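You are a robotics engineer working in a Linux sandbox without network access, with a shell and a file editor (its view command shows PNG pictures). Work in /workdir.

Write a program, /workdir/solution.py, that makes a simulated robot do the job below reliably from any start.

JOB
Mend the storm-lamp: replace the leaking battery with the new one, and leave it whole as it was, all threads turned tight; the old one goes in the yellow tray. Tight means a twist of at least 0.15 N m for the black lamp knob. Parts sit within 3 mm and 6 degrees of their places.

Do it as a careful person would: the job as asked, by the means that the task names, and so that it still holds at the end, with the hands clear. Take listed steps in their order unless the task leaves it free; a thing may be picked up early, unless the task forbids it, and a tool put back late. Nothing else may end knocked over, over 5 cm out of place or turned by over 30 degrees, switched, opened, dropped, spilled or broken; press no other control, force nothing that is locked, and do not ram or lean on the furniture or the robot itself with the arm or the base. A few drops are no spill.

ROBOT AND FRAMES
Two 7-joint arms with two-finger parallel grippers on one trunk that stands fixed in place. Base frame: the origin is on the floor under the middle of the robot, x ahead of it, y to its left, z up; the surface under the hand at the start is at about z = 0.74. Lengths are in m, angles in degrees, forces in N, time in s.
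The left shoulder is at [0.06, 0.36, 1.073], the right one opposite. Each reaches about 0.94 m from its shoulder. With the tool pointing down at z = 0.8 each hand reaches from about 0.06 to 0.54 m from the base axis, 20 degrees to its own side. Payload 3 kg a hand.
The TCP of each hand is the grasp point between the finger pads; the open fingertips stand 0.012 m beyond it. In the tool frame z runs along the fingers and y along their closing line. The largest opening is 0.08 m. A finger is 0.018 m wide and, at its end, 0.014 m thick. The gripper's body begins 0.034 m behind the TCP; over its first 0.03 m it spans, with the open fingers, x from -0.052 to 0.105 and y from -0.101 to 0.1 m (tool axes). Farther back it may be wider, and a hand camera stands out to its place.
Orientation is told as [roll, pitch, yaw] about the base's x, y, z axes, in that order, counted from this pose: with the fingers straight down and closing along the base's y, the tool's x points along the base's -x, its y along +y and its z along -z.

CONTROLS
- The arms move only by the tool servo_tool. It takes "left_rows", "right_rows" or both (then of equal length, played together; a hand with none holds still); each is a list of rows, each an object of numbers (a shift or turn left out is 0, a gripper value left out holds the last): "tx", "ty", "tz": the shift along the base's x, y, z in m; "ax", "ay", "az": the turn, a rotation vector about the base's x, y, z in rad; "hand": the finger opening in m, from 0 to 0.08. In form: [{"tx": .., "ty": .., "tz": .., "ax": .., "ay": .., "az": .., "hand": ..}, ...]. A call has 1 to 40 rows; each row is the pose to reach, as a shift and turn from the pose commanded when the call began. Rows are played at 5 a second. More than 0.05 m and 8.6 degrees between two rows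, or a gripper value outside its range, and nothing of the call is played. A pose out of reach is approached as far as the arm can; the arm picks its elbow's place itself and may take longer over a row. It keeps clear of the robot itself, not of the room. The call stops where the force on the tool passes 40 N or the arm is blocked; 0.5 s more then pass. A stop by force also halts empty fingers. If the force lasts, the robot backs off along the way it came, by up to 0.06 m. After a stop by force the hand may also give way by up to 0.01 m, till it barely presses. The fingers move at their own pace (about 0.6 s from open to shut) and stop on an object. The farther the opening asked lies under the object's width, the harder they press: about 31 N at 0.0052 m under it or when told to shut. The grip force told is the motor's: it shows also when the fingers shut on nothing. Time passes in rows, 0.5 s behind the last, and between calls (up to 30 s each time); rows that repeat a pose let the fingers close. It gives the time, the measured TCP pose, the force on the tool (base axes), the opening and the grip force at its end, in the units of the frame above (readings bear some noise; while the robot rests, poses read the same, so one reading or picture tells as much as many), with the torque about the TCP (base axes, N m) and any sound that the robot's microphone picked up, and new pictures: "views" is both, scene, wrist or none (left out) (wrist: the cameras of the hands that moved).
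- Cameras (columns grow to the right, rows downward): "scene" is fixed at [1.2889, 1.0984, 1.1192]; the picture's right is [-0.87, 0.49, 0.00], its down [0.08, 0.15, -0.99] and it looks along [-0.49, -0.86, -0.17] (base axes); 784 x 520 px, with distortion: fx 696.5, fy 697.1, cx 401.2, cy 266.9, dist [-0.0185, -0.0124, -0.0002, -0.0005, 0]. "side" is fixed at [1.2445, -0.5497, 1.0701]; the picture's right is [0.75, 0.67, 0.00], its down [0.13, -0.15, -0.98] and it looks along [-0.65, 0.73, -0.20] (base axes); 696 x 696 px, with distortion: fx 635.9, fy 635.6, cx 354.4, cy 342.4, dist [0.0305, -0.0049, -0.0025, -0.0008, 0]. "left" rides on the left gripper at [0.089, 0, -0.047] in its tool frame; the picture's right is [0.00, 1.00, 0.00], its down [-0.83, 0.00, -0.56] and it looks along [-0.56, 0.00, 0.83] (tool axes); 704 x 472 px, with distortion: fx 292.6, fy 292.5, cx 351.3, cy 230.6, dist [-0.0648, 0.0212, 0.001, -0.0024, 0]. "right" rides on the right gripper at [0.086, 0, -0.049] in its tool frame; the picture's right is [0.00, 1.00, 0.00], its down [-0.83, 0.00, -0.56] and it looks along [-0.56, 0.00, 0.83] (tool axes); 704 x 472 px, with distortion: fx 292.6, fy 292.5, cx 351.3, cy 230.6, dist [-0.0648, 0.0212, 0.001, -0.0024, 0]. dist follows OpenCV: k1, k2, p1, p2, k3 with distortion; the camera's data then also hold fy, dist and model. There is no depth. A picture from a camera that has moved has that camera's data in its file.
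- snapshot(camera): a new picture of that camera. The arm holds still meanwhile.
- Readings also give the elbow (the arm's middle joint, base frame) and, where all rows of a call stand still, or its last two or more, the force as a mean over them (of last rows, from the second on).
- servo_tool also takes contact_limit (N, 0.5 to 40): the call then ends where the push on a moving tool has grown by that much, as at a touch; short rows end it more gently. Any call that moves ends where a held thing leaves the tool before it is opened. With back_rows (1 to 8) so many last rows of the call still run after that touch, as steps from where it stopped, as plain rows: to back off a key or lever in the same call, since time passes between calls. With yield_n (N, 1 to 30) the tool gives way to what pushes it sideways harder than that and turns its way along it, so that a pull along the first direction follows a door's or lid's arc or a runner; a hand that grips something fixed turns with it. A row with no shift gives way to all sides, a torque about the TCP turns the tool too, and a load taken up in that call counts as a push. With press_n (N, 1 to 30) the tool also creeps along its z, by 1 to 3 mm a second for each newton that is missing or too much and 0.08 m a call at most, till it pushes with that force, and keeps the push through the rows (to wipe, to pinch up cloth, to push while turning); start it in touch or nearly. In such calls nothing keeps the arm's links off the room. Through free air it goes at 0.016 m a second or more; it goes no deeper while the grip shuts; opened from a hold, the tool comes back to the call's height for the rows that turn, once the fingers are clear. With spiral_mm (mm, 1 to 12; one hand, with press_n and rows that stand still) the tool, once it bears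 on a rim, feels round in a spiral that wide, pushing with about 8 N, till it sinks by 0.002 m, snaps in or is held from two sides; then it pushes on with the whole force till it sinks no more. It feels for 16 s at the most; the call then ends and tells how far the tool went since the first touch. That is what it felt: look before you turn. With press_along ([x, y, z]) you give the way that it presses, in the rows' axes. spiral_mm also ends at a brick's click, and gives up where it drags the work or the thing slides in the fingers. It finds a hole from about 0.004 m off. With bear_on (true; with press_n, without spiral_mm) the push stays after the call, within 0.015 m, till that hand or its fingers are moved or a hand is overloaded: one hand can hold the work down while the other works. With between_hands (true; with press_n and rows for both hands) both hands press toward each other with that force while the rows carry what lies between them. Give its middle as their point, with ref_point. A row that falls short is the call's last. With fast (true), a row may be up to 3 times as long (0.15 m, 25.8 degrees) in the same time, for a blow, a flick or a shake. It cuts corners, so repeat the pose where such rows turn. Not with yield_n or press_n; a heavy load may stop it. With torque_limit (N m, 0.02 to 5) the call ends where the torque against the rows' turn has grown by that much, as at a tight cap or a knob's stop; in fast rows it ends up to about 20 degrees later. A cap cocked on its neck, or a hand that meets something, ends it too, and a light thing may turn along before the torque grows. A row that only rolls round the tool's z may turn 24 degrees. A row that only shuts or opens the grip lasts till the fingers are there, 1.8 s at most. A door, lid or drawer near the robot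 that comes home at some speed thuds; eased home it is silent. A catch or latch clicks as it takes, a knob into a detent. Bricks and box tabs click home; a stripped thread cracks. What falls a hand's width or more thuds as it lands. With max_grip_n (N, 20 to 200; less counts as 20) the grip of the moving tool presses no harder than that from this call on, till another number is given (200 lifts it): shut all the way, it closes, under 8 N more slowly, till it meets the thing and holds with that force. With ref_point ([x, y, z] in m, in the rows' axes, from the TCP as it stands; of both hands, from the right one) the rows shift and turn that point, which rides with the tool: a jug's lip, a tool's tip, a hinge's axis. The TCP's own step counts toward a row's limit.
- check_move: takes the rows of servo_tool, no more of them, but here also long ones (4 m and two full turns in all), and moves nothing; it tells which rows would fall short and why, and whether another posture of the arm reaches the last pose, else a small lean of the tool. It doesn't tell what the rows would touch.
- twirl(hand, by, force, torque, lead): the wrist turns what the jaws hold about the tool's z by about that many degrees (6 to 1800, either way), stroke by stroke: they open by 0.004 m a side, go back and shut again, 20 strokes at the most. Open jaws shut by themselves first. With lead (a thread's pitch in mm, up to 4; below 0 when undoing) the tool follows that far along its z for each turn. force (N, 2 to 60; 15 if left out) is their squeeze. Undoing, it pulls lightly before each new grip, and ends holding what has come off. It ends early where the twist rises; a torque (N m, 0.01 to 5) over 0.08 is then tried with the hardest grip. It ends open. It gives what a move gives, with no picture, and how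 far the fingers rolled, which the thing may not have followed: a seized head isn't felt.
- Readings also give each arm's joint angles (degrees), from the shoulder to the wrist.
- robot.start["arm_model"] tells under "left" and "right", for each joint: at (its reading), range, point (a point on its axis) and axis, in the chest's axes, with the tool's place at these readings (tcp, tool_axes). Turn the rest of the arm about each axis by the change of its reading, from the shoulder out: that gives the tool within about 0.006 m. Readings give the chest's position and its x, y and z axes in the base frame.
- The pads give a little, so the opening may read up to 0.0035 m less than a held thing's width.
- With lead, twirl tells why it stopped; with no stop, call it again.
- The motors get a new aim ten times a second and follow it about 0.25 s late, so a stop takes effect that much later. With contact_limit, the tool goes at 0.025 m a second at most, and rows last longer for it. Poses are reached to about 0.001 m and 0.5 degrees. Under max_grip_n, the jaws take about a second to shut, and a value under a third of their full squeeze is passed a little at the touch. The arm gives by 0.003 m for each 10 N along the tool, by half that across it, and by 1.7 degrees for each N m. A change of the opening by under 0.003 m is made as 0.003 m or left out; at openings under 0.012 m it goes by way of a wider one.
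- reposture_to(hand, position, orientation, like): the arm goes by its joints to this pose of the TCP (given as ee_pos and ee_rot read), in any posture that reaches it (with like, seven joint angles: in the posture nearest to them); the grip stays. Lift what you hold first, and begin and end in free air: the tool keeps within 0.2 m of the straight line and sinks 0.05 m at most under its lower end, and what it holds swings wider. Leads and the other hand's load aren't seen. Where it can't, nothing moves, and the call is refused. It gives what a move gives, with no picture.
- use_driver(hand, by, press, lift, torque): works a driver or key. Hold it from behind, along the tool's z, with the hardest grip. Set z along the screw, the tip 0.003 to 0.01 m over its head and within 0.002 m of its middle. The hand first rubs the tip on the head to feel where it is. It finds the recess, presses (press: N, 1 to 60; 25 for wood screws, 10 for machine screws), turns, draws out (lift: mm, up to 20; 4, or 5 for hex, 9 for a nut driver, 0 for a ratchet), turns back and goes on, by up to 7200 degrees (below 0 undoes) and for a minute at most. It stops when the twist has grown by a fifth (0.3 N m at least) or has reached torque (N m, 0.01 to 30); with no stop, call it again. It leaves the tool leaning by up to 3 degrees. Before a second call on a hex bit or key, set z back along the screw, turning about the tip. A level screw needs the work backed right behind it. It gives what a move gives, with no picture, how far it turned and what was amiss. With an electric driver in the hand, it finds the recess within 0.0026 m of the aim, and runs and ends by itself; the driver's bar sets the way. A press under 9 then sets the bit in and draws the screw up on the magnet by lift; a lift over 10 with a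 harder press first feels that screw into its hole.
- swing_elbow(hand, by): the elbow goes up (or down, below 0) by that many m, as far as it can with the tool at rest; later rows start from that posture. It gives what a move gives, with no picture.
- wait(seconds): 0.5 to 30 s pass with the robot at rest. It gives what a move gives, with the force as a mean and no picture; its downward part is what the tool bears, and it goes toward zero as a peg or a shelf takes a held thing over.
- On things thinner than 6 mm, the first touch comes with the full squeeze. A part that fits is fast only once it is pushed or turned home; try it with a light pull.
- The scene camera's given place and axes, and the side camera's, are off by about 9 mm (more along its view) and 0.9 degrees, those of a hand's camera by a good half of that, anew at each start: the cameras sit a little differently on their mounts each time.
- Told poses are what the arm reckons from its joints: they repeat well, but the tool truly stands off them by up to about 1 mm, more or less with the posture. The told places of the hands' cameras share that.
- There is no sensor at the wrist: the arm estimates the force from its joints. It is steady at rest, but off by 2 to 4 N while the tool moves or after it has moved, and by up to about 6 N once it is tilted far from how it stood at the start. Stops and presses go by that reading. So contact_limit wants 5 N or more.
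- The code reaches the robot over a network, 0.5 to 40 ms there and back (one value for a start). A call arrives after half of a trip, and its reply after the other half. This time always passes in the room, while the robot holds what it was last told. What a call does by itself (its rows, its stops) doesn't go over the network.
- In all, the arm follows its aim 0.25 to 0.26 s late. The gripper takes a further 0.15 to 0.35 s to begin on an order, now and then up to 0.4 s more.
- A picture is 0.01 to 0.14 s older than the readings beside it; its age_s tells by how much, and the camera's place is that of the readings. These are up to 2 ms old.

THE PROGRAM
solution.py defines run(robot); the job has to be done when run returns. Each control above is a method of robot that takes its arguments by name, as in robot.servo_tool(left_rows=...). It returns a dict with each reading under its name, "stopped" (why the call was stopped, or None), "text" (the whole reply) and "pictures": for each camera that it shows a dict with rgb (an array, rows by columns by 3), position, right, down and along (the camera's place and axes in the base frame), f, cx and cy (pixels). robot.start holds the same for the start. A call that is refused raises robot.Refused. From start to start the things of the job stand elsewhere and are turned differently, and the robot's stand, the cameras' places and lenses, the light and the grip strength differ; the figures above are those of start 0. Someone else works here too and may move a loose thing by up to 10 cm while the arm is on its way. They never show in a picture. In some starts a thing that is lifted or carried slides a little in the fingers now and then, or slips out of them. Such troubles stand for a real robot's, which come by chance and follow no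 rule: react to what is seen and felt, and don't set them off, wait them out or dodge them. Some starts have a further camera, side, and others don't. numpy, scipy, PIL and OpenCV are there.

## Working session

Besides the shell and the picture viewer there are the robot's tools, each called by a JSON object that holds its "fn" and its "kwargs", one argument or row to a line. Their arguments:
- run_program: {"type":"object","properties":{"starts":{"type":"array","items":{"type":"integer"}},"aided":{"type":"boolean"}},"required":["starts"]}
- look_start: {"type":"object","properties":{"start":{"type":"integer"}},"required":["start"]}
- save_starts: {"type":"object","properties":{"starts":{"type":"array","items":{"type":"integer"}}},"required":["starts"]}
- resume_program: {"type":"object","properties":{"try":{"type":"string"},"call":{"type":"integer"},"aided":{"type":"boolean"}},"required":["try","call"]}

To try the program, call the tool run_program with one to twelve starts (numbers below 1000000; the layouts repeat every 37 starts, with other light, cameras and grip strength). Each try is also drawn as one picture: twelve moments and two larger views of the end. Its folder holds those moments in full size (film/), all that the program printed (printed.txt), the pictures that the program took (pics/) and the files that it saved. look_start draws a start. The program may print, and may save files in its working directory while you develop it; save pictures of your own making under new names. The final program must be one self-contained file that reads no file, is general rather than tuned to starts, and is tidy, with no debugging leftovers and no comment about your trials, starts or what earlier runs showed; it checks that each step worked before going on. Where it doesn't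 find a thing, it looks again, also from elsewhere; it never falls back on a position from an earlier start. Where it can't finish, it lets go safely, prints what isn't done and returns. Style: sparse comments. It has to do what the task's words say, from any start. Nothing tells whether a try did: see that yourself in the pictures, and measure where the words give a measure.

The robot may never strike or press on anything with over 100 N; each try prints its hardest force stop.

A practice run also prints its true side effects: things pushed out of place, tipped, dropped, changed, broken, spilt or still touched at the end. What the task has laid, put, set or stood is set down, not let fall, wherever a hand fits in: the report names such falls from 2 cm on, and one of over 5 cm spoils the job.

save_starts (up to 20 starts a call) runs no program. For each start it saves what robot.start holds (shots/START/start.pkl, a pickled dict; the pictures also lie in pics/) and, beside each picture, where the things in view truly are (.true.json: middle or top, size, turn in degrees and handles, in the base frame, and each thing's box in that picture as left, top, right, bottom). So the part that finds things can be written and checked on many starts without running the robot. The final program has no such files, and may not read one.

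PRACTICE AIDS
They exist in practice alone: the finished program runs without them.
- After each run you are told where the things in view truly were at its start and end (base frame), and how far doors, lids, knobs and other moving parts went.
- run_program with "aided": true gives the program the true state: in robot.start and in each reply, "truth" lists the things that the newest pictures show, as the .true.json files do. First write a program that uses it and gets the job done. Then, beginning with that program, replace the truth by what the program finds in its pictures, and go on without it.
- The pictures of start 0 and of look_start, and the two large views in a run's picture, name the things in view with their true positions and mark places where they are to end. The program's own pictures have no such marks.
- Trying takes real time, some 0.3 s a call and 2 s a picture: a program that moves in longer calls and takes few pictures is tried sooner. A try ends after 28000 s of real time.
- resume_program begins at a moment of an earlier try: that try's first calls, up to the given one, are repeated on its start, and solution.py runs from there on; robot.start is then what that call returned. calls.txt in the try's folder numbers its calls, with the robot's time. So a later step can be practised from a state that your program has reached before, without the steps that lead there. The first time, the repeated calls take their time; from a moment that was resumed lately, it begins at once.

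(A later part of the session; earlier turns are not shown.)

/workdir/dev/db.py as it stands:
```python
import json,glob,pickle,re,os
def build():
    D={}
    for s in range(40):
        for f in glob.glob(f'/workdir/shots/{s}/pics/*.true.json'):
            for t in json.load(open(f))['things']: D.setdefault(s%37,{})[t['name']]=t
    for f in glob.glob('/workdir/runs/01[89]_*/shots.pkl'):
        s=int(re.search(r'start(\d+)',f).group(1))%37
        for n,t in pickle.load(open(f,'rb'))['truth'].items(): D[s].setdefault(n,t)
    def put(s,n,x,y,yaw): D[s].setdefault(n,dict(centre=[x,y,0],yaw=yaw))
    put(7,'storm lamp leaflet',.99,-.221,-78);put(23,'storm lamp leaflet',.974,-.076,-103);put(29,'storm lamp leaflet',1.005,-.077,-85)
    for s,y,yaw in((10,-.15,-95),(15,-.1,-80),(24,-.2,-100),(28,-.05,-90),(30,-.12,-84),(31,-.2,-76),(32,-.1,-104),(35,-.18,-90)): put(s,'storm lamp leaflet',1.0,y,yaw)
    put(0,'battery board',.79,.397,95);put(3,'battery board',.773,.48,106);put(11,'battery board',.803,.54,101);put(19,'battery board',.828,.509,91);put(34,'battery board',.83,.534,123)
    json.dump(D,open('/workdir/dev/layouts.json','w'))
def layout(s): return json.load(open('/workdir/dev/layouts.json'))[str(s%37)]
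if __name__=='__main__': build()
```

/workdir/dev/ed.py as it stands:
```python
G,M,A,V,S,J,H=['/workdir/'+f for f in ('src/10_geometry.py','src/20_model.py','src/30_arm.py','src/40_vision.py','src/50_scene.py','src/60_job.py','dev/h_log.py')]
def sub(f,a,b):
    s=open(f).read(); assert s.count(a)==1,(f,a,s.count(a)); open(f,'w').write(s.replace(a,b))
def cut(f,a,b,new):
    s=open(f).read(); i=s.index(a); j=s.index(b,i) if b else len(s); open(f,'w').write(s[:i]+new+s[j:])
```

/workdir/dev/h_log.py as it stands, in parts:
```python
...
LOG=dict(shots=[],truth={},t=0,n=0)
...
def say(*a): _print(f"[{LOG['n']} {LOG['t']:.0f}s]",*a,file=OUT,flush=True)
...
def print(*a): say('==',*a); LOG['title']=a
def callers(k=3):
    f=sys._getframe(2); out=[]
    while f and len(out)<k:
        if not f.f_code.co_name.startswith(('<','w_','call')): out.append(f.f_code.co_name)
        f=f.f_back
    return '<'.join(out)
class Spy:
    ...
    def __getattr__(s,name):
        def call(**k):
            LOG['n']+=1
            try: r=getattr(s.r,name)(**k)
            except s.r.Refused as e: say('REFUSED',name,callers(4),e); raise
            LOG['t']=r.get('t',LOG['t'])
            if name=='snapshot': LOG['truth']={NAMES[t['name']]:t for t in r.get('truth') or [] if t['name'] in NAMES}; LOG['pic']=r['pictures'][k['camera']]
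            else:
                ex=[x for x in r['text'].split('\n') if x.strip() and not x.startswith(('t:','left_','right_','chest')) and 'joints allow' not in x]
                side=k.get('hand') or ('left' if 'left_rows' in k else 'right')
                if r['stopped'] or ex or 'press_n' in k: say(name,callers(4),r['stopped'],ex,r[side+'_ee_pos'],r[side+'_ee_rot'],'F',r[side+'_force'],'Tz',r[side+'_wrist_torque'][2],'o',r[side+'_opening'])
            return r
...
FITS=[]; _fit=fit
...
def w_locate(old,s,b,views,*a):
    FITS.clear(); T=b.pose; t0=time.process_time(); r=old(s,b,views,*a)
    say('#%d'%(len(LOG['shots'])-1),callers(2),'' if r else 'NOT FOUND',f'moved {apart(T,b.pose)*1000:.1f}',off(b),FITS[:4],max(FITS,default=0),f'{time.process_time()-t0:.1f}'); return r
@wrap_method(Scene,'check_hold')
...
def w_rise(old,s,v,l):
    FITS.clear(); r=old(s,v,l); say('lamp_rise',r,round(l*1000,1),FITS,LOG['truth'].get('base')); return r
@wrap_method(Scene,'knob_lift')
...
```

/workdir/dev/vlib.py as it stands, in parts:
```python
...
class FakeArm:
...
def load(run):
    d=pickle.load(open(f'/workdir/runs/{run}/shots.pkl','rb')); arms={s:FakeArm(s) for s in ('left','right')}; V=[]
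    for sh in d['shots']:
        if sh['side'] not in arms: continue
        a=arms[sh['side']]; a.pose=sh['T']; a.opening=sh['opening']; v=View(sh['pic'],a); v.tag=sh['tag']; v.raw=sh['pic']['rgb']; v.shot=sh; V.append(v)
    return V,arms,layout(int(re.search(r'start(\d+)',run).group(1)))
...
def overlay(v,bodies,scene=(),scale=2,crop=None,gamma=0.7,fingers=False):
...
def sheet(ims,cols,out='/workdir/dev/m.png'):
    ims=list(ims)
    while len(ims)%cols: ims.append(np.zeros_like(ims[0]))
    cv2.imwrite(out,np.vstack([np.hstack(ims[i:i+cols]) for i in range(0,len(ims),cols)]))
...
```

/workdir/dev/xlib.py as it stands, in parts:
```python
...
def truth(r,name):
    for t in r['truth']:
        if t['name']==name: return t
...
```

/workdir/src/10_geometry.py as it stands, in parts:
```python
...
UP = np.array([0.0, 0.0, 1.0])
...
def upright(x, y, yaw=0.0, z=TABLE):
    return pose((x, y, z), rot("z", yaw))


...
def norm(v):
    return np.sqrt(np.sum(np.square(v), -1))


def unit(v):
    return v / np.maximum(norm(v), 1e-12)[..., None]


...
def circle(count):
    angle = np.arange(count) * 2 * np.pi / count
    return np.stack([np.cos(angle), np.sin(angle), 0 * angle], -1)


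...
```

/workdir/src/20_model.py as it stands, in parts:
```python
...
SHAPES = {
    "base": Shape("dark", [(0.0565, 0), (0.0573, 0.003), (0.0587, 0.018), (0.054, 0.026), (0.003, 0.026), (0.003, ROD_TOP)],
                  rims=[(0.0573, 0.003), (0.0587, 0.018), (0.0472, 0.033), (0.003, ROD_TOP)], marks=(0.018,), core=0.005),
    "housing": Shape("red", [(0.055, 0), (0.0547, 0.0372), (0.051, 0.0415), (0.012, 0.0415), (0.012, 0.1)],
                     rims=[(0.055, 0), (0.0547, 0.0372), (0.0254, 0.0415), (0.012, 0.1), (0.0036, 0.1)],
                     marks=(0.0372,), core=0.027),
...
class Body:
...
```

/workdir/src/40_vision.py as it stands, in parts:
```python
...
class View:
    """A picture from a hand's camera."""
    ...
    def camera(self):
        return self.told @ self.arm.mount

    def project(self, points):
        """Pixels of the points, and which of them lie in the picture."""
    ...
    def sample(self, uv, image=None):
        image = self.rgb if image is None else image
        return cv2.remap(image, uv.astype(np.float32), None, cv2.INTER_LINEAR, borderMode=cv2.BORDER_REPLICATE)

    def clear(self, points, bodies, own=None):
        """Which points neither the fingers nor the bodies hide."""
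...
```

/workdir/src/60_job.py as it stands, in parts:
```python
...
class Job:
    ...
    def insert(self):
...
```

```bash
cd /workdir; cat > dev/lg.sh <<'EOF'
#!/bin/sh
# lg.sh run from-pattern to-pattern
sed -n "/$2/,/$3/p" /workdir/runs/$1/log.txt | grep -v 'knob_lift<wind_back' | sed 's/servo_tool servo<//; s/ None \[\]//; s/\[(\([0-9]*, [0-9.]*\)).*\] (/(/; s/  */ /g' | cut -c1-${4:-150}
EOF
chmod +x dev/lg.sh; dev/lg.sh 027_start7 'parking the knob' 'tightening'
```

```text
[116 199s] == parking the knob
[119 203s] #21 hold [ 1.3 -0.4 0.6] [ 0.1 -0.1 0. ] knob [-1. -0.3 2. ] yaw 147 tilt 0.3/1 [(45, 0.74)]
[122 208s] glide<feel_way<lower stopped in row 7 (right hand): the force on the tool changed by as much as was asked; the commanded pose now lies on t
[123 209s] lowered knob [0.1 0.1 1.7] F [2.3 3.6 7.8] at [0.6, -0.26]
[126 214s] #22 track<put moved 2.3 knob [1.1 0.9 0.5] yaw 147 tilt 0.0/0 (52, 0.84) 0.2
[126 214s] == taking the hood off
[130 219s] #23 track<seize moved 1.1 hood [1. 0.5 0.5] yaw 51 tilt 0.0/0 (159, 0.87) 0.3
[133 223s] #24 seize<transfer moved 0.2 hood [1. 0.3 0.5] yaw 51 tilt 0.0/0 (219, 0.85) 0.3
[135 226s] grasp True 0.0294 0.03
[139 233s] #25 hold [ 0.4 0.8 -0.1] [-1.2 -2.1 0. ] hood [0. 0.7 0.4] yaw 51 tilt 2.4/0 [(76, 0.77)]
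[142 238s] lowered hood [0.1 0.1 1. ] F [-0.1 -1.4 7.3] at [0.56, 0.04]
[145 243s] #26 track<put moved 0.8 hood [0.8 0.8 0.5] yaw 51 tilt 0.0/0 (133, 0.97) 0.1
[145 243s] == taking the globe off
[148 249s] #27 track<seize moved 0.4 globe [0.3 0.6 0.5] yaw 51 tilt 0.0/0 (124, 0.89) 0.2
[151 256s] #28 seize<transfer moved 0.6 globe [-0.2 0.4 0.5] yaw 51 tilt 0.0/0 (114, 0.67) 0.2
[153 259s] grasp True 0.0576 0.058
[159 276s] #29 hold [ 0.7 0.6 -2.3] [-0.3 -0.5 0. ] globe [-0.5 0.4 -1.9] yaw 51 tilt 0.5/0 [(138, 0.65)]
[162 282s] lowered globe [-0.4 0.1 -1. ] F [ 3.4 0.1 -0.6] at [0.58, -0.38]
[165 286s] #30 track<put moved 0.8 globe [ 0.3 -0.3 0.5] yaw 51 tilt 0.0/0 (93, 0.53) 0.1
[165 286s] == taking the housing off
[169 293s] #31 track<seize moved 1.6 housing [0.9 1.5 0. ] yaw 51 tilt 0.0/0 (91, 0.74) 0.1
[172 302s] #32 seize<transfer moved 1.1 housing [-0. 0.9 0. ] yaw 51 tilt 0.0/0 (113, 0.88) 0.2
[174 305s] grasp True 0.0237 0.024
[181 322s] #33 hold [-0.4 0.5 0.2] [ 0. 0.5 -0. ] housing [0.3 0.4 0.7] yaw 51 tilt 0.3/0 [(113, 0.99)]
[184 327s] glide<feel_way<lower stopped in row 7 (right hand): the force on the tool changed by as much as was asked; the commanded pose now lies on t
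[185 328s] lowered housing [-0. -0. 0.3] F [-0.4 1.7 5.9] at [0.56, -0.54]
[188 333s] #34 track<put moved 1.0 housing [0.4 0.8 0. ] yaw 51 tilt 0.0/0 (104, 0.89) 0.1
[188 333s] == getting at the pocket
[192 340s] #35 track<open_pocket moved 1.2 base [0.9 1.6 0. ] yaw 51 tilt 0.0/0 (129, 0.87) 0.1
[192 340s] pocket True [(8, 0.3), (10, 0.38), (15, 0.57), (14, 0.53), (25, 0.96), (25, 0.96)] old battery [1.3 1.2 0. ] yaw 1 tilt 0.0/0
[195 345s] #36 track<seize moved 1.0 base [0.6 0.6 0. ] yaw 50 tilt 0.0/0 (169, 0.8) 0.2
[198 348s] #37 seize<turn_base moved 1.1 base [1.3 1.5 0. ] yaw 50 tilt 0.0/0 (185, 0.78) 0.2
[200 350s] grasp True 0.0058 0.006
[206 358s] #38 track<turn_base moved 0.8 base [ 0.7 0.4 -0. ] yaw 50 tilt 0.0/0 (186, 0.88) 0.2
[206 358s] == putting the old battery in the tray
[211 366s] #39 track<seize moved 0.9 old battery [ 0. -0.5 0. ] yaw 1 tilt 0.0/0 (169, 0.7) 0.2
[214 369s] #40 seize<transfer moved 0.4 old battery [-0. -0. 0.] yaw 1 tilt 0.0/0 (139, 0.68) 0.3
[216 372s] grasp True 0.04 0.04
[218 373s] lamp_rise False 6.6 [(113, 0.69), (29, 0.2)] {'name': 'storm lamp base', 'centre': [0.694, -0.131, 0.831], 'size': [0.118, 0.118, 0.182], '
[224 381s] #42 hold [ 1.5 -0.4 0.3] [-0.2 0.3 0. ] old battery [ 0.8 0.3 -0.3] yaw -0 tilt 0.4/0 [(67, 0.98)]
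[227 386s] lowered old battery [-0.1 0.1 0.2] F [-0.1 -0.9 5.9] at [0.52, -0.14]
[230 391s] #43 track<put moved 0.7 old battery [2. 1.7 0. ] yaw 0 tilt 0.0/0 (75, 0.88) 0.1
[237 404s] #44 track<seize moved 0.9 old battery [-6.7 6.3 0. ] yaw -1 tilt 0.0/0 (53, 0.85) 0.1
[240 408s] #45 seize<transfer NOT FOUND moved 0.0 old battery [-81.7 55.3 0. ] yaw -3 tilt 0.0/0 (27, 0.2) 0.1
[244 415s] #46 track<seize moved 99.0 old battery [0.7 0.4 0. ] yaw -0 tilt 0.0/0 (36, 0.91) 0.1
[247 420s] #47 track<seize moved 0.3 old battery [0.4 0.5 0. ] yaw -0 tilt 0.0/0 (56, 0.8) 0.1
[250 424s] #48 seize<transfer moved 0.4 old battery [0.4 0.9 0. ] yaw -0 tilt 0.0/0 (86, 0.88) 0.1
[252 427s] grasp True 0.04 0.04
[257 433s] #49 hold [ 3. 0.1 -1.6] [ 0.2 -0.5 -0. ] old battery [ 4.6 1.4 -2.1] yaw -0 tilt 0.8/0 [(70, 0.84)]
[257 433s] #49 track<lower moved 1.4 tray [-0.3 0.9 0. ] yaw 180 tilt 0.0/0 (62, 0.67) 0.1
[260 439s] lowered old battery [ 0.1 0.2 -0.9] F [0.7 0.1 0. ] at [0.759, 0.116]
[263 443s] #50 track<put moved 3.8 old battery [0.9 0.8 0. ] yaw -0 tilt 0.0/0 (52, 0.95) 0.1
[263 443s] == putting the new battery in
[270 456s] #51 track<seize moved 1.4 new battery [-0.6 -0.1 -0. ] yaw -1 tilt 0.0/0 (51, 0.78) 0.1
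[273 460s] #52 seize<transfer moved 1.5 new battery [ 0.8 -0.6 0. ] yaw -5 tilt 0.0/0 (58, 0.63) 0.1
[275 463s] grasp True 0.041 0.04
[279 469s] #53 hold [ 1. -0.9 -1.1] [-0.8 0.1 -0. ] new battery [ 1.3 0.4 -1. ] yaw -4 tilt 1.0/0 [(64, 0.77)]
[282 474s] lowered new battery [-0.3 0.1 -0.7] F [0.9 0.1 2.4] at [0.52, -0.14]
[285 478s] #54 track<put moved 1.7 new battery [0.4 0.4 0. ] yaw 0 tilt 0.0/0 (53, 0.8) 0.1
[289 486s] #55 track<seize moved 2.0 new battery [1.7 2. 0. ] yaw -2 tilt 0.0/0 (52, 0.63) 0.1
[292 491s] #56 seize<transfer moved 2.0 new battery [0.5 0.5 0. ] yaw -3 tilt 0.0/0 (47, 0.64) 0.1
[294 494s] grasp True 0.0406 0.04
[298 500s] #57 hold [-0.3 0.4 0.1] [-0.2 0.7 -0. ] new battery [ 1.1 -0.3 0.2] yaw -3 tilt 0.8/0 [(62, 0.96)]
[298 500s] #57 track<lower moved 3.4 base [ 0.3 -3.4 0. ] yaw 51 tilt 0.0/0 (103, 0.63) 0.1
[301 505s] glide<feel_way<lower stopped in row 6 (right hand): the force on the tool changed by as much as was asked; the commanded pose now lies on t
[302 506s] glide<feel_way<lower stopped in row 4 (right hand): the force on the tool changed by as much as was asked; the commanded pose now lies on t
[303 507s] glide<feel_way<lower stopped in row 4 (right hand): the force on the tool changed by as much as was asked; the commanded pose now lies on t
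[307 511s] #58 hold [ 0.5 -0.4 0.2] [-0.2 0.4 0. ] new battery [ 0.4 -0.3 0.2] yaw -1 tilt 0.4/2 [(66, 0.99)]
[307 511s] #58 track<lower moved 1.4 base [ 0.3 -4.8 0. ] yaw 51 tilt 0.0/0 (94, 0.59) 0.2
[310 516s] glide<feel_way<lower stopped in row 7 (right hand): the force on the tool changed by as much as was asked; the commanded pose now lies on t
[311 517s] glide<feel_way<lower stopped in row 4 (right hand): the force on the tool changed by as much as was asked; the commanded pose now lies on t
[312 518s] glide<feel_way<lower stopped in row 4 (right hand): the force on the tool changed by as much as was asked; the commanded pose now lies on t
[316 522s] #59 hold [-0.3 0.2 -0.2] [-0. 0.1 0. ] new battery [ 1.2 -0.8 0.1] yaw -1 tilt 0.1/2 [(66, 1.0)]
[316 522s] #59 track<lower moved 0.5 base [ 0.4 -4.4 0. ] yaw 51 tilt 0.0/0 (89, 0.57) 0.1
[319 526s] glide<feel_way<lower stopped in row 5 (right hand): the force on the tool changed by as much as was asked; the commanded pose now lies on t
[320 527s] glide<feel_way<lower stopped in row 3 (right hand): the force on the tool changed by as much as was asked; the commanded pose now lies on t
[321 529s] glide<feel_way<lower stopped in row 4 (right hand): the force on the tool changed by as much as was asked; the commanded pose now lies on t
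[325 532s] #60 hold [-0. 0. 0.2] [-0.2 -0.1 -0. ] new battery [ 0.9 0.1 -0.4] yaw -1 tilt 0.2/3 [(66, 1.0)]
[325 532s] #60 track<lower moved 0.6 base [ 0.6 -4.9 0. ] yaw 51 tilt 0.0/0 (90, 0.58) 0.1
[328 537s] glide<feel_way<lower stopped in row 6 (right hand): the force on the tool changed by as much as was asked; the commanded pose now lies on t
[329 538s] glide<feel_way<lower stopped in row 4 (right hand): the force on the tool changed by as much as was asked; the commanded pose now lies on t
[330 540s] glide<feel_way<lower stopped in row 4 (right hand): the force on the tool changed by as much as was asked; the commanded pose now lies on t
[334 543s] #61 hold [ 0.5 -0.1 0. ] [-0. 0.2 0. ] new battery [ 0.6 -0.2 0.3] yaw -0 tilt 0.2/3 [(66, 1.0)]
[334 543s] #61 track<lower moved 0.4 base [ 0.3 -4.7 0. ] yaw 51 tilt 0.0/0 (95, 0.6) 0.2
[337 548s] glide<feel_way<lower stopped in row 6 (right hand): the force on the tool changed by as much as was asked; the commanded pose now lies on t
[338 549s] glide<feel_way<lower stopped in row 4 (right hand): the force on the tool changed by as much as was asked; the commanded pose now lies on t
[339 550s] glide<feel_way<lower stopped in row 4 (right hand): the force on the tool changed by as much as was asked; the commanded pose now lies on t
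[343 554s] #62 hold [-0.4 -0.1 0.1] [0. 0.1 0. ] new battery [ 1. -0.8 -0.4] yaw -1 tilt 0.1/3 [(66, 1.0)]
[343 554s] #62 track<lower moved 0.4 base [ 0.4 -4.3 0. ] yaw 51 tilt 0.0/0 (92, 0.59) 0.1
[346 558s] glide<feel_way<lower stopped in row 6 (right hand): the force on the tool changed by as much as was asked; the commanded pose now lies on t
[347 560s] glide<feel_way<lower stopped in row 3 (right hand): the force on the tool changed by as much as was asked; the commanded pose now lies on t
[348 561s] glide<feel_way<lower stopped in row 4 (right hand): the force on the tool changed by as much as was asked; the commanded pose now lies on t
[352 564s] #63 hold [0.1 0.3 0.3] [ 0.1 -0.1 -0. ] new battery [ 0.2 -1. 0. ] yaw -0 tilt 0.1/3 [(66, 1.0)]
[352 564s] #63 track<lower moved 0.6 base [ 0.8 -3.9 0. ] yaw 51 tilt 0.0/0 (98, 0.62) 0.1
[355 569s] glide<feel_way<lower stopped in row 5 (right hand): the force on the tool changed by as much as was asked; the commanded pose now lies on t
[356 570s] glide<feel_way<lower stopped in row 4 (right hand): the force on the tool changed by as much as was asked; the commanded pose now lies on t
[357 572s] glide<feel_way<lower stopped in row 4 (right hand): the force on the tool changed by as much as was asked; the commanded pose now lies on t
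[361 575s] #64 hold [ 0.1 -0.8 -0.1] [-0. -0.1 -0. ] new battery [ 0.4 -0.6 0.6] yaw -0 tilt 0.2/3 [(66, 1.0)]
[361 575s] #64 track<lower moved 1.2 base [-0.1 -4.6 0. ] yaw 51 tilt 0.0/0 (91, 0.59) 0.1
[364 579s] glide<feel_way<lower stopped in row 6 (right hand): the force on the tool changed by as much as was asked; the commanded pose now lies on t
[365 580s] glide<feel_way<lower stopped in row 4 (right hand): the force on the tool changed by as much as was asked; the commanded pose now lies on t
[366 582s] glide<feel_way<lower stopped in row 4 (right hand): the force on the tool changed by as much as was asked; the commanded pose now lies on t
[370 585s] #65 hold [ 0.1 0.4 -0.4] [-0. 0.1 0. ] new battery [ 0.2 -0.4 0. ] yaw -0 tilt 0.3/3 [(65, 0.98)]
[370 585s] #65 track<lower moved 0.5 base [ 0.4 -4.9 0. ] yaw 51 tilt 0.0/0 (90, 0.58) 0.1
[373 590s] glide<feel_way<lower stopped in row 6 (right hand): the force on the tool changed by as much as was asked; the commanded pose now lies on t
[374 591s] glide<feel_way<lower stopped in row 4 (right hand): the force on the tool changed by as much as was asked; the commanded pose now lies on t
[375 592s] glide<feel_way<lower stopped in row 3 (right hand): the force on the tool changed by as much as was asked; the commanded pose now lies on t
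[379 596s] #66 hold [-0.1 -0. 0. ] [ 0.2 -0.1 -0. ] new battery [ 0.8 -0.2 0.1] yaw -0 tilt 0.4/3 [(64, 0.98)]
[379 596s] #66 track<lower moved 0.4 base [ 0.1 -4.6 0. ] yaw 51 tilt 0.0/0 (90, 0.57) 0.1
[382 601s] lowered new battery [-1.1 3.6 0.7] F [1.3 0.4 2.6] at [0.694, -0.16]
[386 607s] #67 track<put moved 0.9 new battery [ 0.7 -2.6 0. ] yaw -1 tilt 0.0/0 (152, 0.63) 0.1
[390 612s] #68 track<seize moved 4.8 base [0.9 1.3 0. ] yaw 48 tilt 0.0/0 (187, 0.8) 0.1
[393 616s] #69 seize<turn_base moved 0.9 base [ 1.4 0.5 -0. ] yaw 48 tilt 0.0/0 (198, 0.75) 0.1
[395 618s] grasp True 0.0058 0.006
[401 626s] #70 track<turn_base moved 0.6 base [1. 0.5 0. ] yaw 48 tilt 0.0/0 (188, 0.81) 0.1
[401 626s] == putting the housing back
[405 632s] #71 track<seize moved 0.8 housing [0.8 0.1 0. ] yaw 51 tilt 0.0/0 (106, 0.91) 0.1
[408 637s] #72 seize<transfer moved 0.3 housing [ 1. -0.1 0. ] yaw 51 tilt 0.0/0 (129, 0.94) 0.1
[410 639s] grasp True 0.0235 0.024
[414 646s] #73 hold [0.4 0.5 0.8] [-0.1 -0.2 -0. ] housing [ 0.9 0.2 -0.2] yaw 52 tilt 0.1/0 [(111, 0.97)]
[414 646s] #73 track<lower moved 0.9 base [ 0.2 -0.1 0. ] yaw 48 tilt 0.0/0 (70, 0.86) 0.1
[417 656s] lowered housing [0.3 0. 0.6] F [ 1. -0.5 5. ] at [0.694, -0.132]
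[420 665s] #74 track<put moved 0.7 housing [0.9 0. 0. ] yaw 52 tilt 0.0/0 (91, 0.84) 0.1
[420 665s] == putting the globe back
[423 669s] #75 track<seize moved 0.6 globe [ 0.8 -0.7 0.5] yaw 51 tilt 0.0/0 (105, 0.59) 0.1
[426 673s] #76 seize<transfer NOT FOUND moved 0.0 globe [ 0.8 -0.7 0.5] yaw 51 tilt 0.0/0 (93, 0.41) 0.1
[430 678s] #77 track<seize moved 0.5 globe [ 0.3 -0.8 0.5] yaw 51 tilt 0.0/0 (99, 0.55) 0.1
[433 682s] #78 seize<transfer NOT FOUND moved 0.0 globe [ 0.3 -0.8 0.5] yaw 51 tilt 0.0/0 (94, 0.42) 0.1
[437 688s] #79 track<seize moved 0.3 globe [ 0.6 -0.8 0.5] yaw 51 tilt 0.0/0 (104, 0.59) 0.1
[440 692s] #80 seize<transfer moved 0.1 globe [ 0.7 -0.9 0.5] yaw 51 tilt 0.0/0 (99, 0.44) 0.1
[442 695s] grasp True 0.0578 0.058
[445 699s] #81 hold [ 0. 0. -1.6] [ 0.2 -0. -0. ] globe [ 0.1 -0.7 -2. ] yaw 52 tilt 0.2/0 [(142, 0.7)]
[445 699s] #81 track<lower moved 0.9 base [0.3 0.7 0. ] yaw 48 tilt 0.0/0 (79, 0.82) 0.1
[448 708s] lowered globe [ 0.1 0.3 -0.1] F [ 0.4 -1.5 1.1] at [0.694, -0.131]
[451 715s] #82 track<put moved 0.5 globe [ 0.8 -0.3 0.5] yaw 51 tilt 0.0/0 (111, 0.79) 0.1
[451 715s] == putting the hood back
[455 721s] #83 track<seize moved 0.8 hood [0. 0.8 0.5] yaw 51 tilt 0.0/0 (129, 0.93) 0.1
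[458 725s] #84 seize<transfer moved 0.6 hood [0.6 0.8 0.5] yaw 51 tilt 0.0/0 (108, 0.92) 0.1
[460 727s] grasp True 0.0285 0.03
[464 734s] #85 hold [-0.6 -1.1 1.1] [ 0.6 -0.3 -0. ] hood [-0.4 -1.1 0.8] yaw 51 tilt 0.7/0 [(71, 0.74)]
[464 734s] #85 track<lower moved 0.0 base [0.8 0.7 0. ] yaw 48 tilt 0.0/0 (115, 0.72) 0.2
[467 740s] lowered hood [0.1 0.2 1.5] F [-1.4 -4. 5.3] at [0.695, -0.131]
[470 745s] #86 track<put moved 0.3 hood [ 0.8 -0. 0.5] yaw 50 tilt 0.0/0 (221, 0.89) 0.2
[470 745s] == tightening the knob
```

```bash
cd /workdir && dev/lg.sh 027_start7 'tightening' 'XXX' 190 | sed 's/roll<screw_on<run//' | head -60
```

```text
[470 745s] == tightening the knob
[474 750s] #87 track<seize moved 0.3 knob [0.8 1.1 0.5] yaw 147 tilt 0.0/0 (48, 0.8) 0.1
[477 754s] #88 seize<screw_on moved 0.3 knob [1.1 0.9 0.5] yaw 147 tilt 0.0/0 (50, 0.53) 0.1
[479 756s] grasp True 0.0278 0.028
[484 764s] #89 hold [-1.6 -1.9 1. ] [ 0.7 -0.9 -0. ] knob [ 1.8 -0.4 1.7] yaw 147 tilt 1.1/0 [(48, 0.76)]
[484 764s] #89 track<lower moved 0.4 base [0.8 0.5 0. ] yaw 48 tilt 0.0/0 (239, 0.93) 0.2
[487 768s] glide<feel_way<lower stopped in row 7 (right hand): the force on the tool changed by as much as was asked; the commanded pose now lies on the row's line, as far along as the tool 
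[488 769s] lowered knob [ 0.8 -0.8 1.3] F [ 3.6 -4.7 6.3] at [0.695, -0.131]
[489 772s]  [0.6941, -0.1315, 0.934] [-0.2, 0.5, 29.2] F [5.7, -2.3, 9.2] Tz -0.05 o 0.0278
[490 775s]  [0.693, -0.132, 0.9334] [0.4, 0.9, -105.8] F [4.3, -2.7, 9.2] Tz 0.04 o 0.0278
[494 781s] lift 5.91 (0.929, 63.0) (-49.0, 0)
[497 787s]  [0.6943, -0.1315, 0.9333] [-0.2, 0.0, 29.7] F [-4.8, -1.4, 10.3] Tz -0.04 o 0.0278
[498 790s]  [0.6948, -0.1296, 0.9326] [-0.1, -0.4, -105.3] F [-2.2, 2.0, 10.0] Tz 0.02 o 0.0278
[502 796s] lift 5.02 (0.928, 153.0) (-50.0, 0)
[505 802s]  [0.6947, -0.1308, 0.9325] [0.3, -0.3, 29.0] F [-3.1, 3.0, 9.1] Tz -0.02 o 0.0277
[506 805s]  [0.6952, -0.1302, 0.932] [0.4, -0.2, -106.1] F [-1.1, 4.2, 9.2] Tz -0.06 o 0.0277
[510 811s] lift 4.03 (0.927, -116.0) (-50.0, 0)
[513 816s]  [0.6955, -0.1303, 0.9318] [-0.2, -0.2, 29.0] F [-0.3, 0.9, 8.7] Tz -0.14 o 0.0277
[514 818s]  stopped in row 4 (right hand): the torque grew by the amount asked; the commanded pose is now the measured one ['stopped in row 4 (right hand): the torque grew b
[518 822s] lift 3.92 (0.927, 57.0) (-51.0, 0)
[521 828s]  [0.6946, -0.1306, 0.9311] [0.1, -0.1, 29.0] F [-1.2, 0.3, 9.6] Tz -0.02 o 0.028
[522 831s]  [0.6951, -0.1301, 0.9308] [0.3, 0.1, -106.1] F [1.8, 2.9, 9.2] Tz 0.01 o 0.028
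[526 836s] lift 2.99 (0.926, 148.0) (-51.0, 0)
[529 843s]  [0.6954, -0.1304, 0.9298] [-0.1, -0.1, 29.1] F [2.4, 1.1, 9.8] Tz 0.01 o 0.028
[530 845s]  [0.6956, -0.1302, 0.9295] [0.1, -0.1, -106.2] F [2.0, 1.6, 9.1] Tz -0.03 o 0.028
[534 851s] lift 2.46 (0.925, -122.0) (-51.0, 0)
[537 856s]  [0.6956, -0.1305, 0.9286] [-0.1, -0.3, 29.1] F [1.6, 5.1, 8.7] Tz -0.08 o 0.028
[538 860s]  [0.6956, -0.1307, 0.9282] [-0.1, -0.2, -105.8] F [0.2, 5.0, 9.2] Tz -0.06 o 0.028
[542 865s] lift 1.96 (0.924, -32.0) (-51.0, 0)
[545 870s]  [0.6955, -0.1311, 0.9292] [0.0, -0.3, 29.3] F [1.5, -0.2, 8.6] Tz -0.03 o 0.028
[546 873s]  [0.6955, -0.1312, 0.9289] [0.0, -0.2, -105.8] F [-0.2, 2.2, 9.1] Tz -0.09 o 0.028
[550 878s] lift 0.71 (0.924, 58.0) (-51.0, 0)
[553 887s]  stopped in row 20 (right hand): the torque grew by the amount asked; the commanded pose is now the measured one ['stopped in row 20 (right hand): the torque grew
[556 890s] lift 0.37 (0.923, -49.0) (-48.0, 0)
[559 893s]  stopped in row 3 (right hand): the torque grew by the amount asked; the commanded pose is now the measured one ['stopped in row 3 (right hand): the torque grew b
[562 896s] lift 0.38 (0.923, -54.0) (-48.0, 0)
[565 900s]  stopped in row 3 (right hand): the torque grew by the amount asked; the commanded pose is now the measured one ['stopped in row 3 (right hand): the torque grew b
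[568 902s] lift 0.59 (0.923, -61.0) (-49.0, 0)
[571 905s]  stopped in row 2 (right hand): the torque grew by the amount asked; the commanded pose is now the measured one ['stopped in row 2 (right hand): the torque grew b
[574 907s] lift 0.59 (0.923, -65.0) (-51.0, 0)
[577 910s]  stopped in row 2 (right hand): the torque grew by the amount asked; the commanded pose is now the measured one ['stopped in row 2 (right hand): the torque grew b
[580 912s] lift 0.54 (0.923, -63.0) (-48.0, 0)
[583 916s]  stopped in row 3 (right hand): the torque grew by the amount asked; the commanded pose is now the measured one ['stopped in row 3 (right hand): the torque grew b
[586 918s] lift 0.49 (0.923, -65.0) (-45.0, 0)
[589 921s]  stopped in row 3 (right hand): the torque grew by the amount asked; the commanded pose is now the measured one ['stopped in row 3 (right hand): the torque grew b
[592 923s] lift 0.47 (0.923, -65.0) (-44.0, 0)
[595 927s]  stopped in row 3 (right hand): the torque grew by the amount asked; the commanded pose is now the measured one ['stopped in row 3 (right hand): the torque grew b
[598 929s] lift 0.51 (0.923, -65.0) (-42.0, 0)
[601 933s]  stopped in row 3 (right hand): the torque grew by the amount asked; the commanded pose is now the measured one ['stopped in row 3 (right hand): the torque grew b
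[604 935s] lift 0.54 (0.923, -66.0) (-42.0, 0)
[607 938s]  stopped in row 2 (right hand): the torque grew by the amount asked; the commanded pose is now the measured one ['stopped in row 2 (right hand): the torque grew b
[610 941s] lift 0.43 (0.923, -65.0) (-42.0, 0)
Traceback (most recent call last):
 File "solution.py", line 1525, in run
 try: _run(Spy(robot))
 ~~~~^^^^^^^^^^^^
 File "solution.py", line 1446, in run
 step()
 ~~~~^^
 File "solution.py", line 1426, in screw_on
```

```bash
cd /workdir && sed -i "s|^            else:\n||" dev/h_log.py && python - <<'EOF'
import sys; sys.path.insert(0,'dev')
from ed import *
sub(H,'''if r['stopped'] or ex or 'press_n' in k: say(name,callers(4),r['stopped'],ex,''','''ex=[x[:90] for x in ex if not x.startswith('stopped in row')]
                if r['stopped'] or ex or ('press_n' in k and r['stopped']): say(callers(4).replace('servo<',''),(r['stopped'] or '').replace('stopped in ','').replace('the force on the tool changed by as much as was asked','CONTACT').replace('the torque grew by the amount asked','TORQUE').split(';')[0][:80],ex,''')
sub(H,"FITS[:4],max(FITS,default=0),f'{time.process_time()-t0:.1f}')","max(FITS,default=0))")
sub(H,"FITS,LOG['truth'].get('base'))","FITS)")
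sub(H,"    say('#%d'%(len(LOG['shots'])-1),callers(2),","    if 'knob_lift' not in callers(1) or not r: say('#%d'%(len(LOG['shots'])-1),callers(2),")
EOF
for r in 027_start7 027_start0; do sed -n '/tightening/,$p' runs/$r/log.txt | grep -E 'stopped in row.*torque|lift [0-9-]' | sed 's/servo_tool.*in row \([0-9]*\) .*\] \[\(.*\), \(.*\), \(.*\)\] F/row \1 yaw \4 F/' | paste - - | cut -c1-170 | tail -12; done; dev/lg.sh 027_start0 'parking the knob' 'tightening' | grep -E 'NOT|stopped|lowered|lower |FAIL|REFU|False' | cut -c1-110
```

```text
[534 851s] lift 2.46 (0.925, -122.0) (-51.0, 0)	[542 865s] lift 1.96 (0.924, -32.0) (-51.0, 0)
[550 878s] lift 0.71 (0.924, 58.0) (-51.0, 0)	[553 887s] row 20 yaw 57.2 F [-0.4, -2.2, 3.1] Tz -0.04 o 0.028
[556 890s] lift 0.37 (0.923, -49.0) (-48.0, 0)	[559 893s] row 3 yaw 158.3 F [0.4, -1.0, 0.8] Tz -0.01 o 0.0278
[562 896s] lift 0.38 (0.923, -54.0) (-48.0, 0)	[565 900s] row 3 yaw 157.2 F [-0.7, -0.5, 2.1] Tz 0.11 o 0.028
[568 902s] lift 0.59 (0.923, -61.0) (-49.0, 0)	[571 905s] row 2 yaw 160.0 F [2.2, 0.6, 1.6] Tz -0.05 o 0.027
[574 907s] lift 0.59 (0.923, -65.0) (-51.0, 0)	[577 910s] row 2 yaw 162.6 F [3.3, -3.3, 2.1] Tz -0.04 o 0.0275
[580 912s] lift 0.54 (0.923, -63.0) (-48.0, 0)	[583 916s] row 3 yaw 160.3 F [0.1, -2.6, 1.3] Tz 0.06 o 0.0275
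[586 918s] lift 0.49 (0.923, -65.0) (-45.0, 0)	[589 921s] row 3 yaw 159.8 F [0.6, 0.6, 0.1] Tz 0.16 o 0.0275
[592 923s] lift 0.47 (0.923, -65.0) (-44.0, 0)	[595 927s] row 3 yaw 159.9 F [4.1, 0.1, 1.1] Tz 0.1 o 0.0275
[598 929s] lift 0.51 (0.923, -65.0) (-42.0, 0)	[601 933s] row 3 yaw 156.9 F [0.6, -1.3, 0.8] Tz 0.07 o 0.0278
[604 935s] lift 0.54 (0.923, -66.0) (-42.0, 0)	[607 938s] row 2 yaw 161.2 F [1.1, 1.3, -0.7] Tz 0.04 o 0.0278
[610 941s] lift 0.43 (0.923, -65.0) (-42.0, 0)	
[474 737s] row 6 yaw -24.5 F [-0.6, -1.3, 2.7] Tz -0.06 o 0.0281	[477 740s] lift 3.08 (0.926, -96.0) (71.0, 0)
[480 744s] row 4 yaw -2.4 F [0.7, -1.5, 1.5] Tz -0.04 o 0.0281	[483 746s] lift 3.21 (0.926, -143.0) (71.0, 0)
[491 759s] lift 2.62 (0.925, -54.0) (71.0, 0)	[494 763s] row 3 yaw 7.8 F [1.4, -1.1, 0.7] Tz 0.0 o 0.027
[497 765s] lift 2.16 (0.925, -91.0) (71.0, 0)	[505 779s] lift 1.51 (0.924, -1.0) (71.0, 0)
[508 784s] row 5 yaw -22.3 F [-0.6, -2.6, 3.3] Tz -0.23 o 0.0266	[511 786s] lift 1.23 (0.924, -68.0) (71.0, 0)
[515 799s] row 18 yaw 170.1 F [0.8, 1.5, 1.0] Tz -0.09 o 0.0281	[519 804s] lift -0.03 (0.923, 58.0) (71.0, 0)
[522 808s] row 3 yaw 37.9 F [0.1, -0.7, 3.7] Tz -0.1 o 0.0281	[525 810s] lift 0.39 (0.923, 51.0) (71.0, 0)
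[528 814s] row 3 yaw 39.6 F [2.8, 0.3, 0.6] Tz -0.06 o 0.0277	[531 816s] lift 0.67 (0.923, 46.0) (68.0, 0)
[534 820s] row 4 yaw 25.9 F [0.6, 0.3, 1.5] Tz -0.27 o 0.0281	[537 822s] lift 1.02 (0.923, 28.0) (64.0, 0)
[540 825s] row 3 yaw 37.5 F [2.0, -0.1, 2.4] Tz 0.0 o 0.0266	[543 828s] lift 0.84 (0.923, 20.0) (64.0, 0)
[546 831s] row 2 yaw 42.7 F [0.7, -3.1, 0.7] Tz -0.04 o 0.027	[549 833s] lift 0.58 (0.923, 18.0) (63.0, 0)
[552 836s] row 2 yaw 44.1 F [1.7, -0.6, 1.8] Tz -0.1 o 0.0277	[555 838s] lift 0.55 (0.923, 17.0) (62.0, 0)
[124 202s] lowered knob [-0. -0.3 1.7] F [ 2.4 -1. 4.8] at [0.66, 0.24]
[145 234s] lowered hood [0.4 0.1 0.5] F [ 0.9 -0.6 4.3] at [0.6, 0.48]
[164 268s] lowered globe [ 0.1 -0.8 -0.1] F [ 2.1 -2.3 3.3] at [0.72, 0.56]
[185 309s] lowered housing [ 0.3 -0.8 1.4] F [ 3.5 -0.6 3.6] at [0.48, 0.6]
[219 356s] lamp_rise False 6.9 [(95, 0.59), (24, 0.17)] {'name': 'storm lamp base', 'centre': [0.761, 0.13, 0.
[228 369s] lowered old battery [ 0.3 -0.3 0.5] F [ 1.6 -1.6 2. ] at [0.68, -0.04]
[246 401s] #46 track<lower moved 2.5 tray [-3.5 2.5 -0. ] yaw -0 tilt 0.0/0 (65, 0.7) 0.1
[249 407s] lowered old battery [ 0.1 -0. -1.7] F [ 0.3 -1.8 1.6] at [0.76, -0.152]
[270 442s] lowered new battery [-0. 0.8 -0.7] F [ 1.6 -0.8 2.8] at [0.68, -0.04]
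[287 464s] #54 track<lower moved 3.5 base [ 0.5 2.6 -0. ] yaw -71 tilt 0.0/0 (91, 0.56) 0.1
[290 468s] glide<feel_way<lower stopped in row 6 (left hand): the force on the tool changed by as much as was 
[291 470s] glide<feel_way<lower stopped in row 4 (left hand): the force on the tool changed by as much as was 
[292 471s] glide<feel_way<lower stopped in row 4 (left hand): the force on the tool changed by as much as was 
[296 474s] #55 track<lower moved 0.5 base [ 0.4 2.1 -0. ] yaw -71 tilt 0.0/0 (88, 0.56) 0.1
[299 479s] glide<feel_way<lower stopped in row 6 (left hand): the force on the tool changed by as much as was 
[300 480s] lowered new battery [0.4 0.6 0.7] F [ 0.6 -1. 5.6] at [0.757, 0.156]
[333 523s] #62 track<lower moved 0.3 base [ 0.5 -1.1 0. ] yaw -72 tilt 0.0/0 (55, 0.82) 0.2
[336 533s] lowered housing [-0.1 0.3 1.5] F [-0.8 1.7 4.4] at [0.762, 0.132]
[353 565s] #66 track<lower moved 0.2 base [ 0.9 -0.4 0. ] yaw -72 tilt 0.0/0 (80, 0.88) 0.1
[356 573s] lowered globe [ 0.3 -0.2 -0.3] F [ 2.4 -0.2 6.1] at [0.762, 0.133]
[371 597s] #70 track<lower moved 0.6 base [ 0.8 -0.9 0. ] yaw -72 tilt 0.0/0 (87, 0.77) 0.2
[374 603s] lowered hood [-0.1 0.3 0.7] F [-0.4 0.1 5.4] at [0.762, 0.132]
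```

```bash
cd /workdir/dev && cat >> vlib.py <<'EOF'
def logshots(run):
    d=pickle.load(open(f'/workdir/runs/{run}/log.pkl','rb'))['shots']
    def get(i):
        sh=d[i]; a=FakeArm(sh['side']); a.doubt=.002; a.mount=sh['mount']; a.pose=sh['T']; a.opening=sh['opening']; p=dict(sh['pic']); p['rgb']=cv2.imdecode(p['rgb'],1)
        v=View(p,a); v.raw=p['rgb']; v.shot=sh; v.bodies={n:Body(n,T) for n,T in sh['bodies'].items()}; v.truth=sh['truth']; return v
    get.n=len(d); get.d=d; return get
EOF
python - <<'EOF'
from vlib import *
g=logshots('027_start7'); ims=[]
for i in (57,59):
    v=g(i); ims.append(overlay(v,[v.bodies['base'],v.bodies['new battery']],scale=2)[100:800,250:1150])
sheet(ims,2)
EOF
```

```text
(no output)
```

View /workdir/dev/m.png

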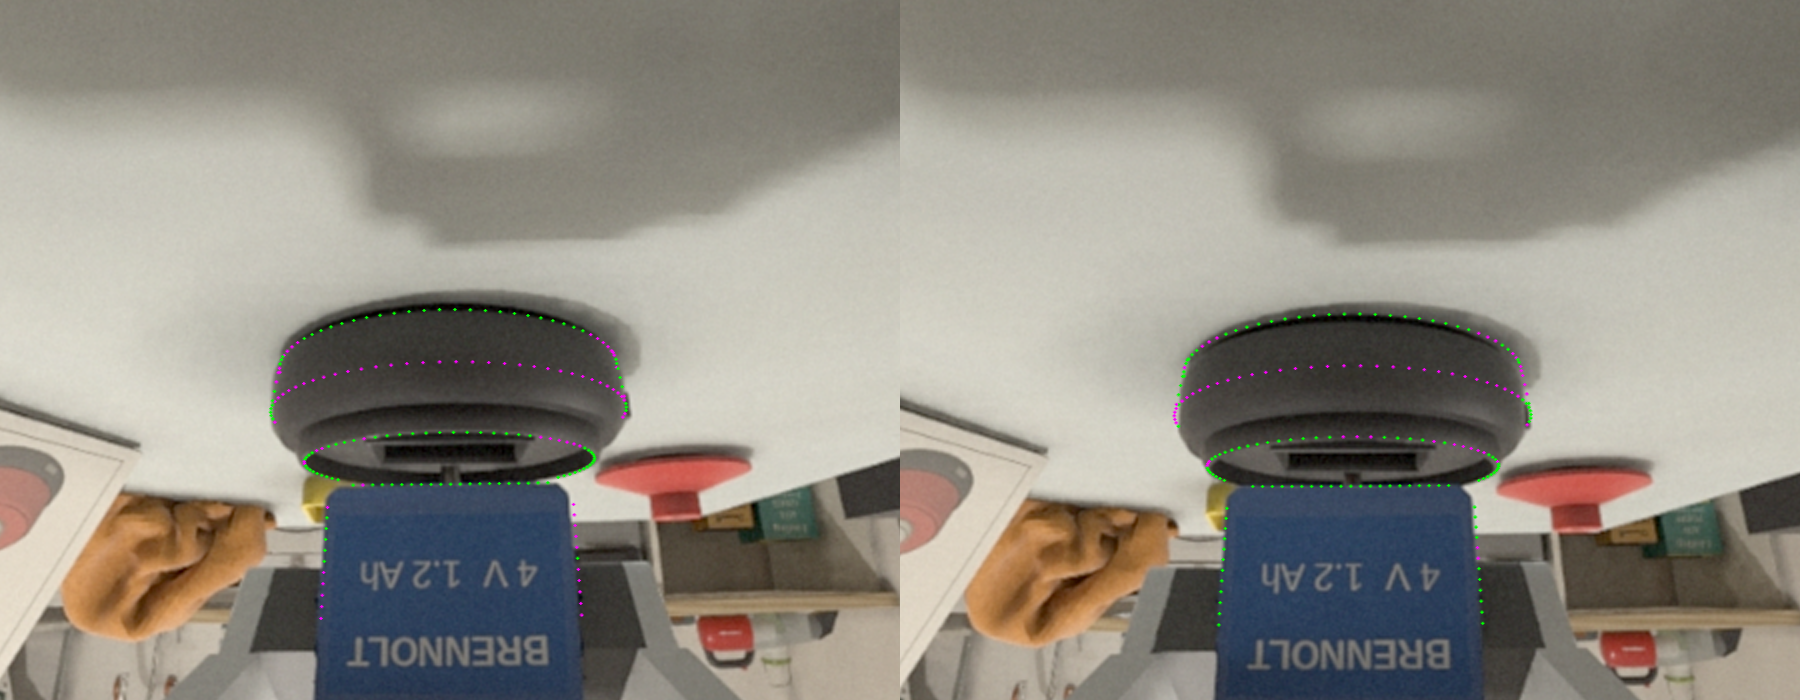

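```bash
cd /workdir/dev && cat > v5.py <<'EOF'
from vlib import *
V=[]
for run in ('027_start7','027_start0'):
    g=logshots(run)
    for i,sh in enumerate(g.d):
        if set(sh['stack'])<={'old battery','new battery'} and 'base' in sh['truth'] and norm(sh['T'][:2,3]-sh['truth']['base']['centre'][:2])<.12:
            v=g(i); t=v.truth['base']; v.B=upright(*t['centre'][:2],t['yaw']); v.i=i; v.run=run; V.append(v)
            e=v.camera[:3,3]-v.B[:3,3]; v.elev=np.degrees(np.arctan2(e[2]-.02,norm(e[:2])))
print([(v.i,round(v.elev)) for v in V])
def energy(v,P,along):
    uv,ins=v.project(P); others=[b for n,b in v.bodies.items() if n!='base' and n!=v.shot['held']]+([v.bodies[v.shot['held']]] if v.shot['held'] else [])
    ok=ins&v.clear(P,others); t=unit(v.project(P+1e-4*along)[0]-uv); n=t[...,::-1]*[1,-1]
    s=norm(v.sample(uv+.7*n)-v.sample(uv-.7*n)); return (ok*np.minimum(s,.08)).sum(-1)
if __name__=='__main__':
    rs=np.arange(.040,.064,.00025); zs=np.arange(-.003,.040,.00025); ims=[]
    for sel in (lambda v:v.elev<30,lambda v:30<=v.elev<50,lambda v:v.elev>=50,lambda v:True):
        E=np.zeros((len(zs),len(rs)))
        vs=[v for v in V if sel(v)]
        for v in vs[::max(1,len(vs)//8)]:
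            e=v.camera[:3,3]-v.B[:3,3]; ring=circle(60); w=.25 if v.elev<30 and len(vs)>20 else 1
            for k,z in enumerate(zs):
                r=ring if z>.028 else ring[ring@unit(e*[1,1,0])>-.1]
                E[k]+=w*energy(v,v.B[:3,3]+rs[:,None,None]*r+z*UP,np.cross(UP,r))/len(r)
        im=cv2.resize(cv2.applyColorMap((255*E/max(E.max(),1e-9)).astype(np.uint8)[::-1],cv2.COLORMAP_JET),None,fx=4,fy=4,interpolation=cv2.INTER_NEAREST)
        for r,z in SHAPES['base'].rims: cv2.circle(im,(int((r-rs[0])/.00025*4+2),int((zs[-1]-z)/.00025*4+2)),5,(255,255,255),1)
        ims.append(im)
        pk=np.argwhere((E==ndimage.maximum_filter(E,9))&(E>.45*E.max())); print([(round(rs[j]*1000,1),round(zs[i]*1000,1),round(E[i,j]/E.max(),2)) for i,j in pk])
    sheet(ims,4)
EOF
python v5.py 2>&1 | sed 's/np.float64//g'
```

```text
[(35, 77), (36, 69), (37, 65), (38, 69), (39, 14), (40, 9), (41, 12), (47, 29), (48, 15), (57, 14), (58, 14), (59, 14), (60, 14), (61, 14), (62, 14), (63, 14), (64, 14), (65, 14), (66, 14), (67, 15), (68, 69), (69, 66), (70, 69), (73, 82), (35, 78), (36, 72), (37, 68), (38, 72), (39, 17), (40, 13), (41, 16), (54, 17), (55, 17), (56, 18), (57, 72), (58, 68), (59, 71), (62, 81)]
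[((58.0), (-1.7), (0.96)), ((63.8), (1.3), (0.87)), ((59.3), (2.0), (1.0)), ((59.0), (7.3), (0.53)), ((59.3), (9.3), (0.54)), ((59.5), (11.5), (0.54)), ((59.8), (14.0), (0.55)), ((59.5), (19.5), (0.6)), ((58.3), (22.0), (0.58)), ((41.8), (22.5), (0.7)), ((44.0), (23.3), (0.69)), ((50.0), (25.8), (0.88)), ((53.3), (27.0), (0.93)), ((40.0), (28.0), (0.53)), ((47.5), (33.0), (0.71))]
[]
[((60.3), (3.8), (0.83)), ((57.5), (15.5), (0.98)), ((58.0), (19.5), (1.0)), ((49.5), (24.8), (0.5)), ((49.5), (29.0), (0.68)), ((47.0), (29.5), (0.73)), ((55.0), (29.8), (0.83)), ((47.5), (33.3), (0.76)), ((46.3), (35.3), (0.76)), ((50.8), (36.8), (0.64)), ((42.5), (37.0), (0.5)), ((48.8), (39.8), (0.64))]
[((50.0), (-3.0), (0.49)), ((59.8), (-1.0), (0.96)), ((60.0), (2.5), (0.97)), ((60.0), (4.0), (0.95)), ((60.0), (9.3), (0.85)), ((58.0), (22.0), (1.0)), ((47.3), (24.8), (0.72)), ((49.5), (25.8), (0.68)), ((58.5), (27.8), (0.92)), ((47.0), (31.5), (0.81)), ((57.3), (35.0), (0.58)), ((50.8), (38.0), (0.64))]
```

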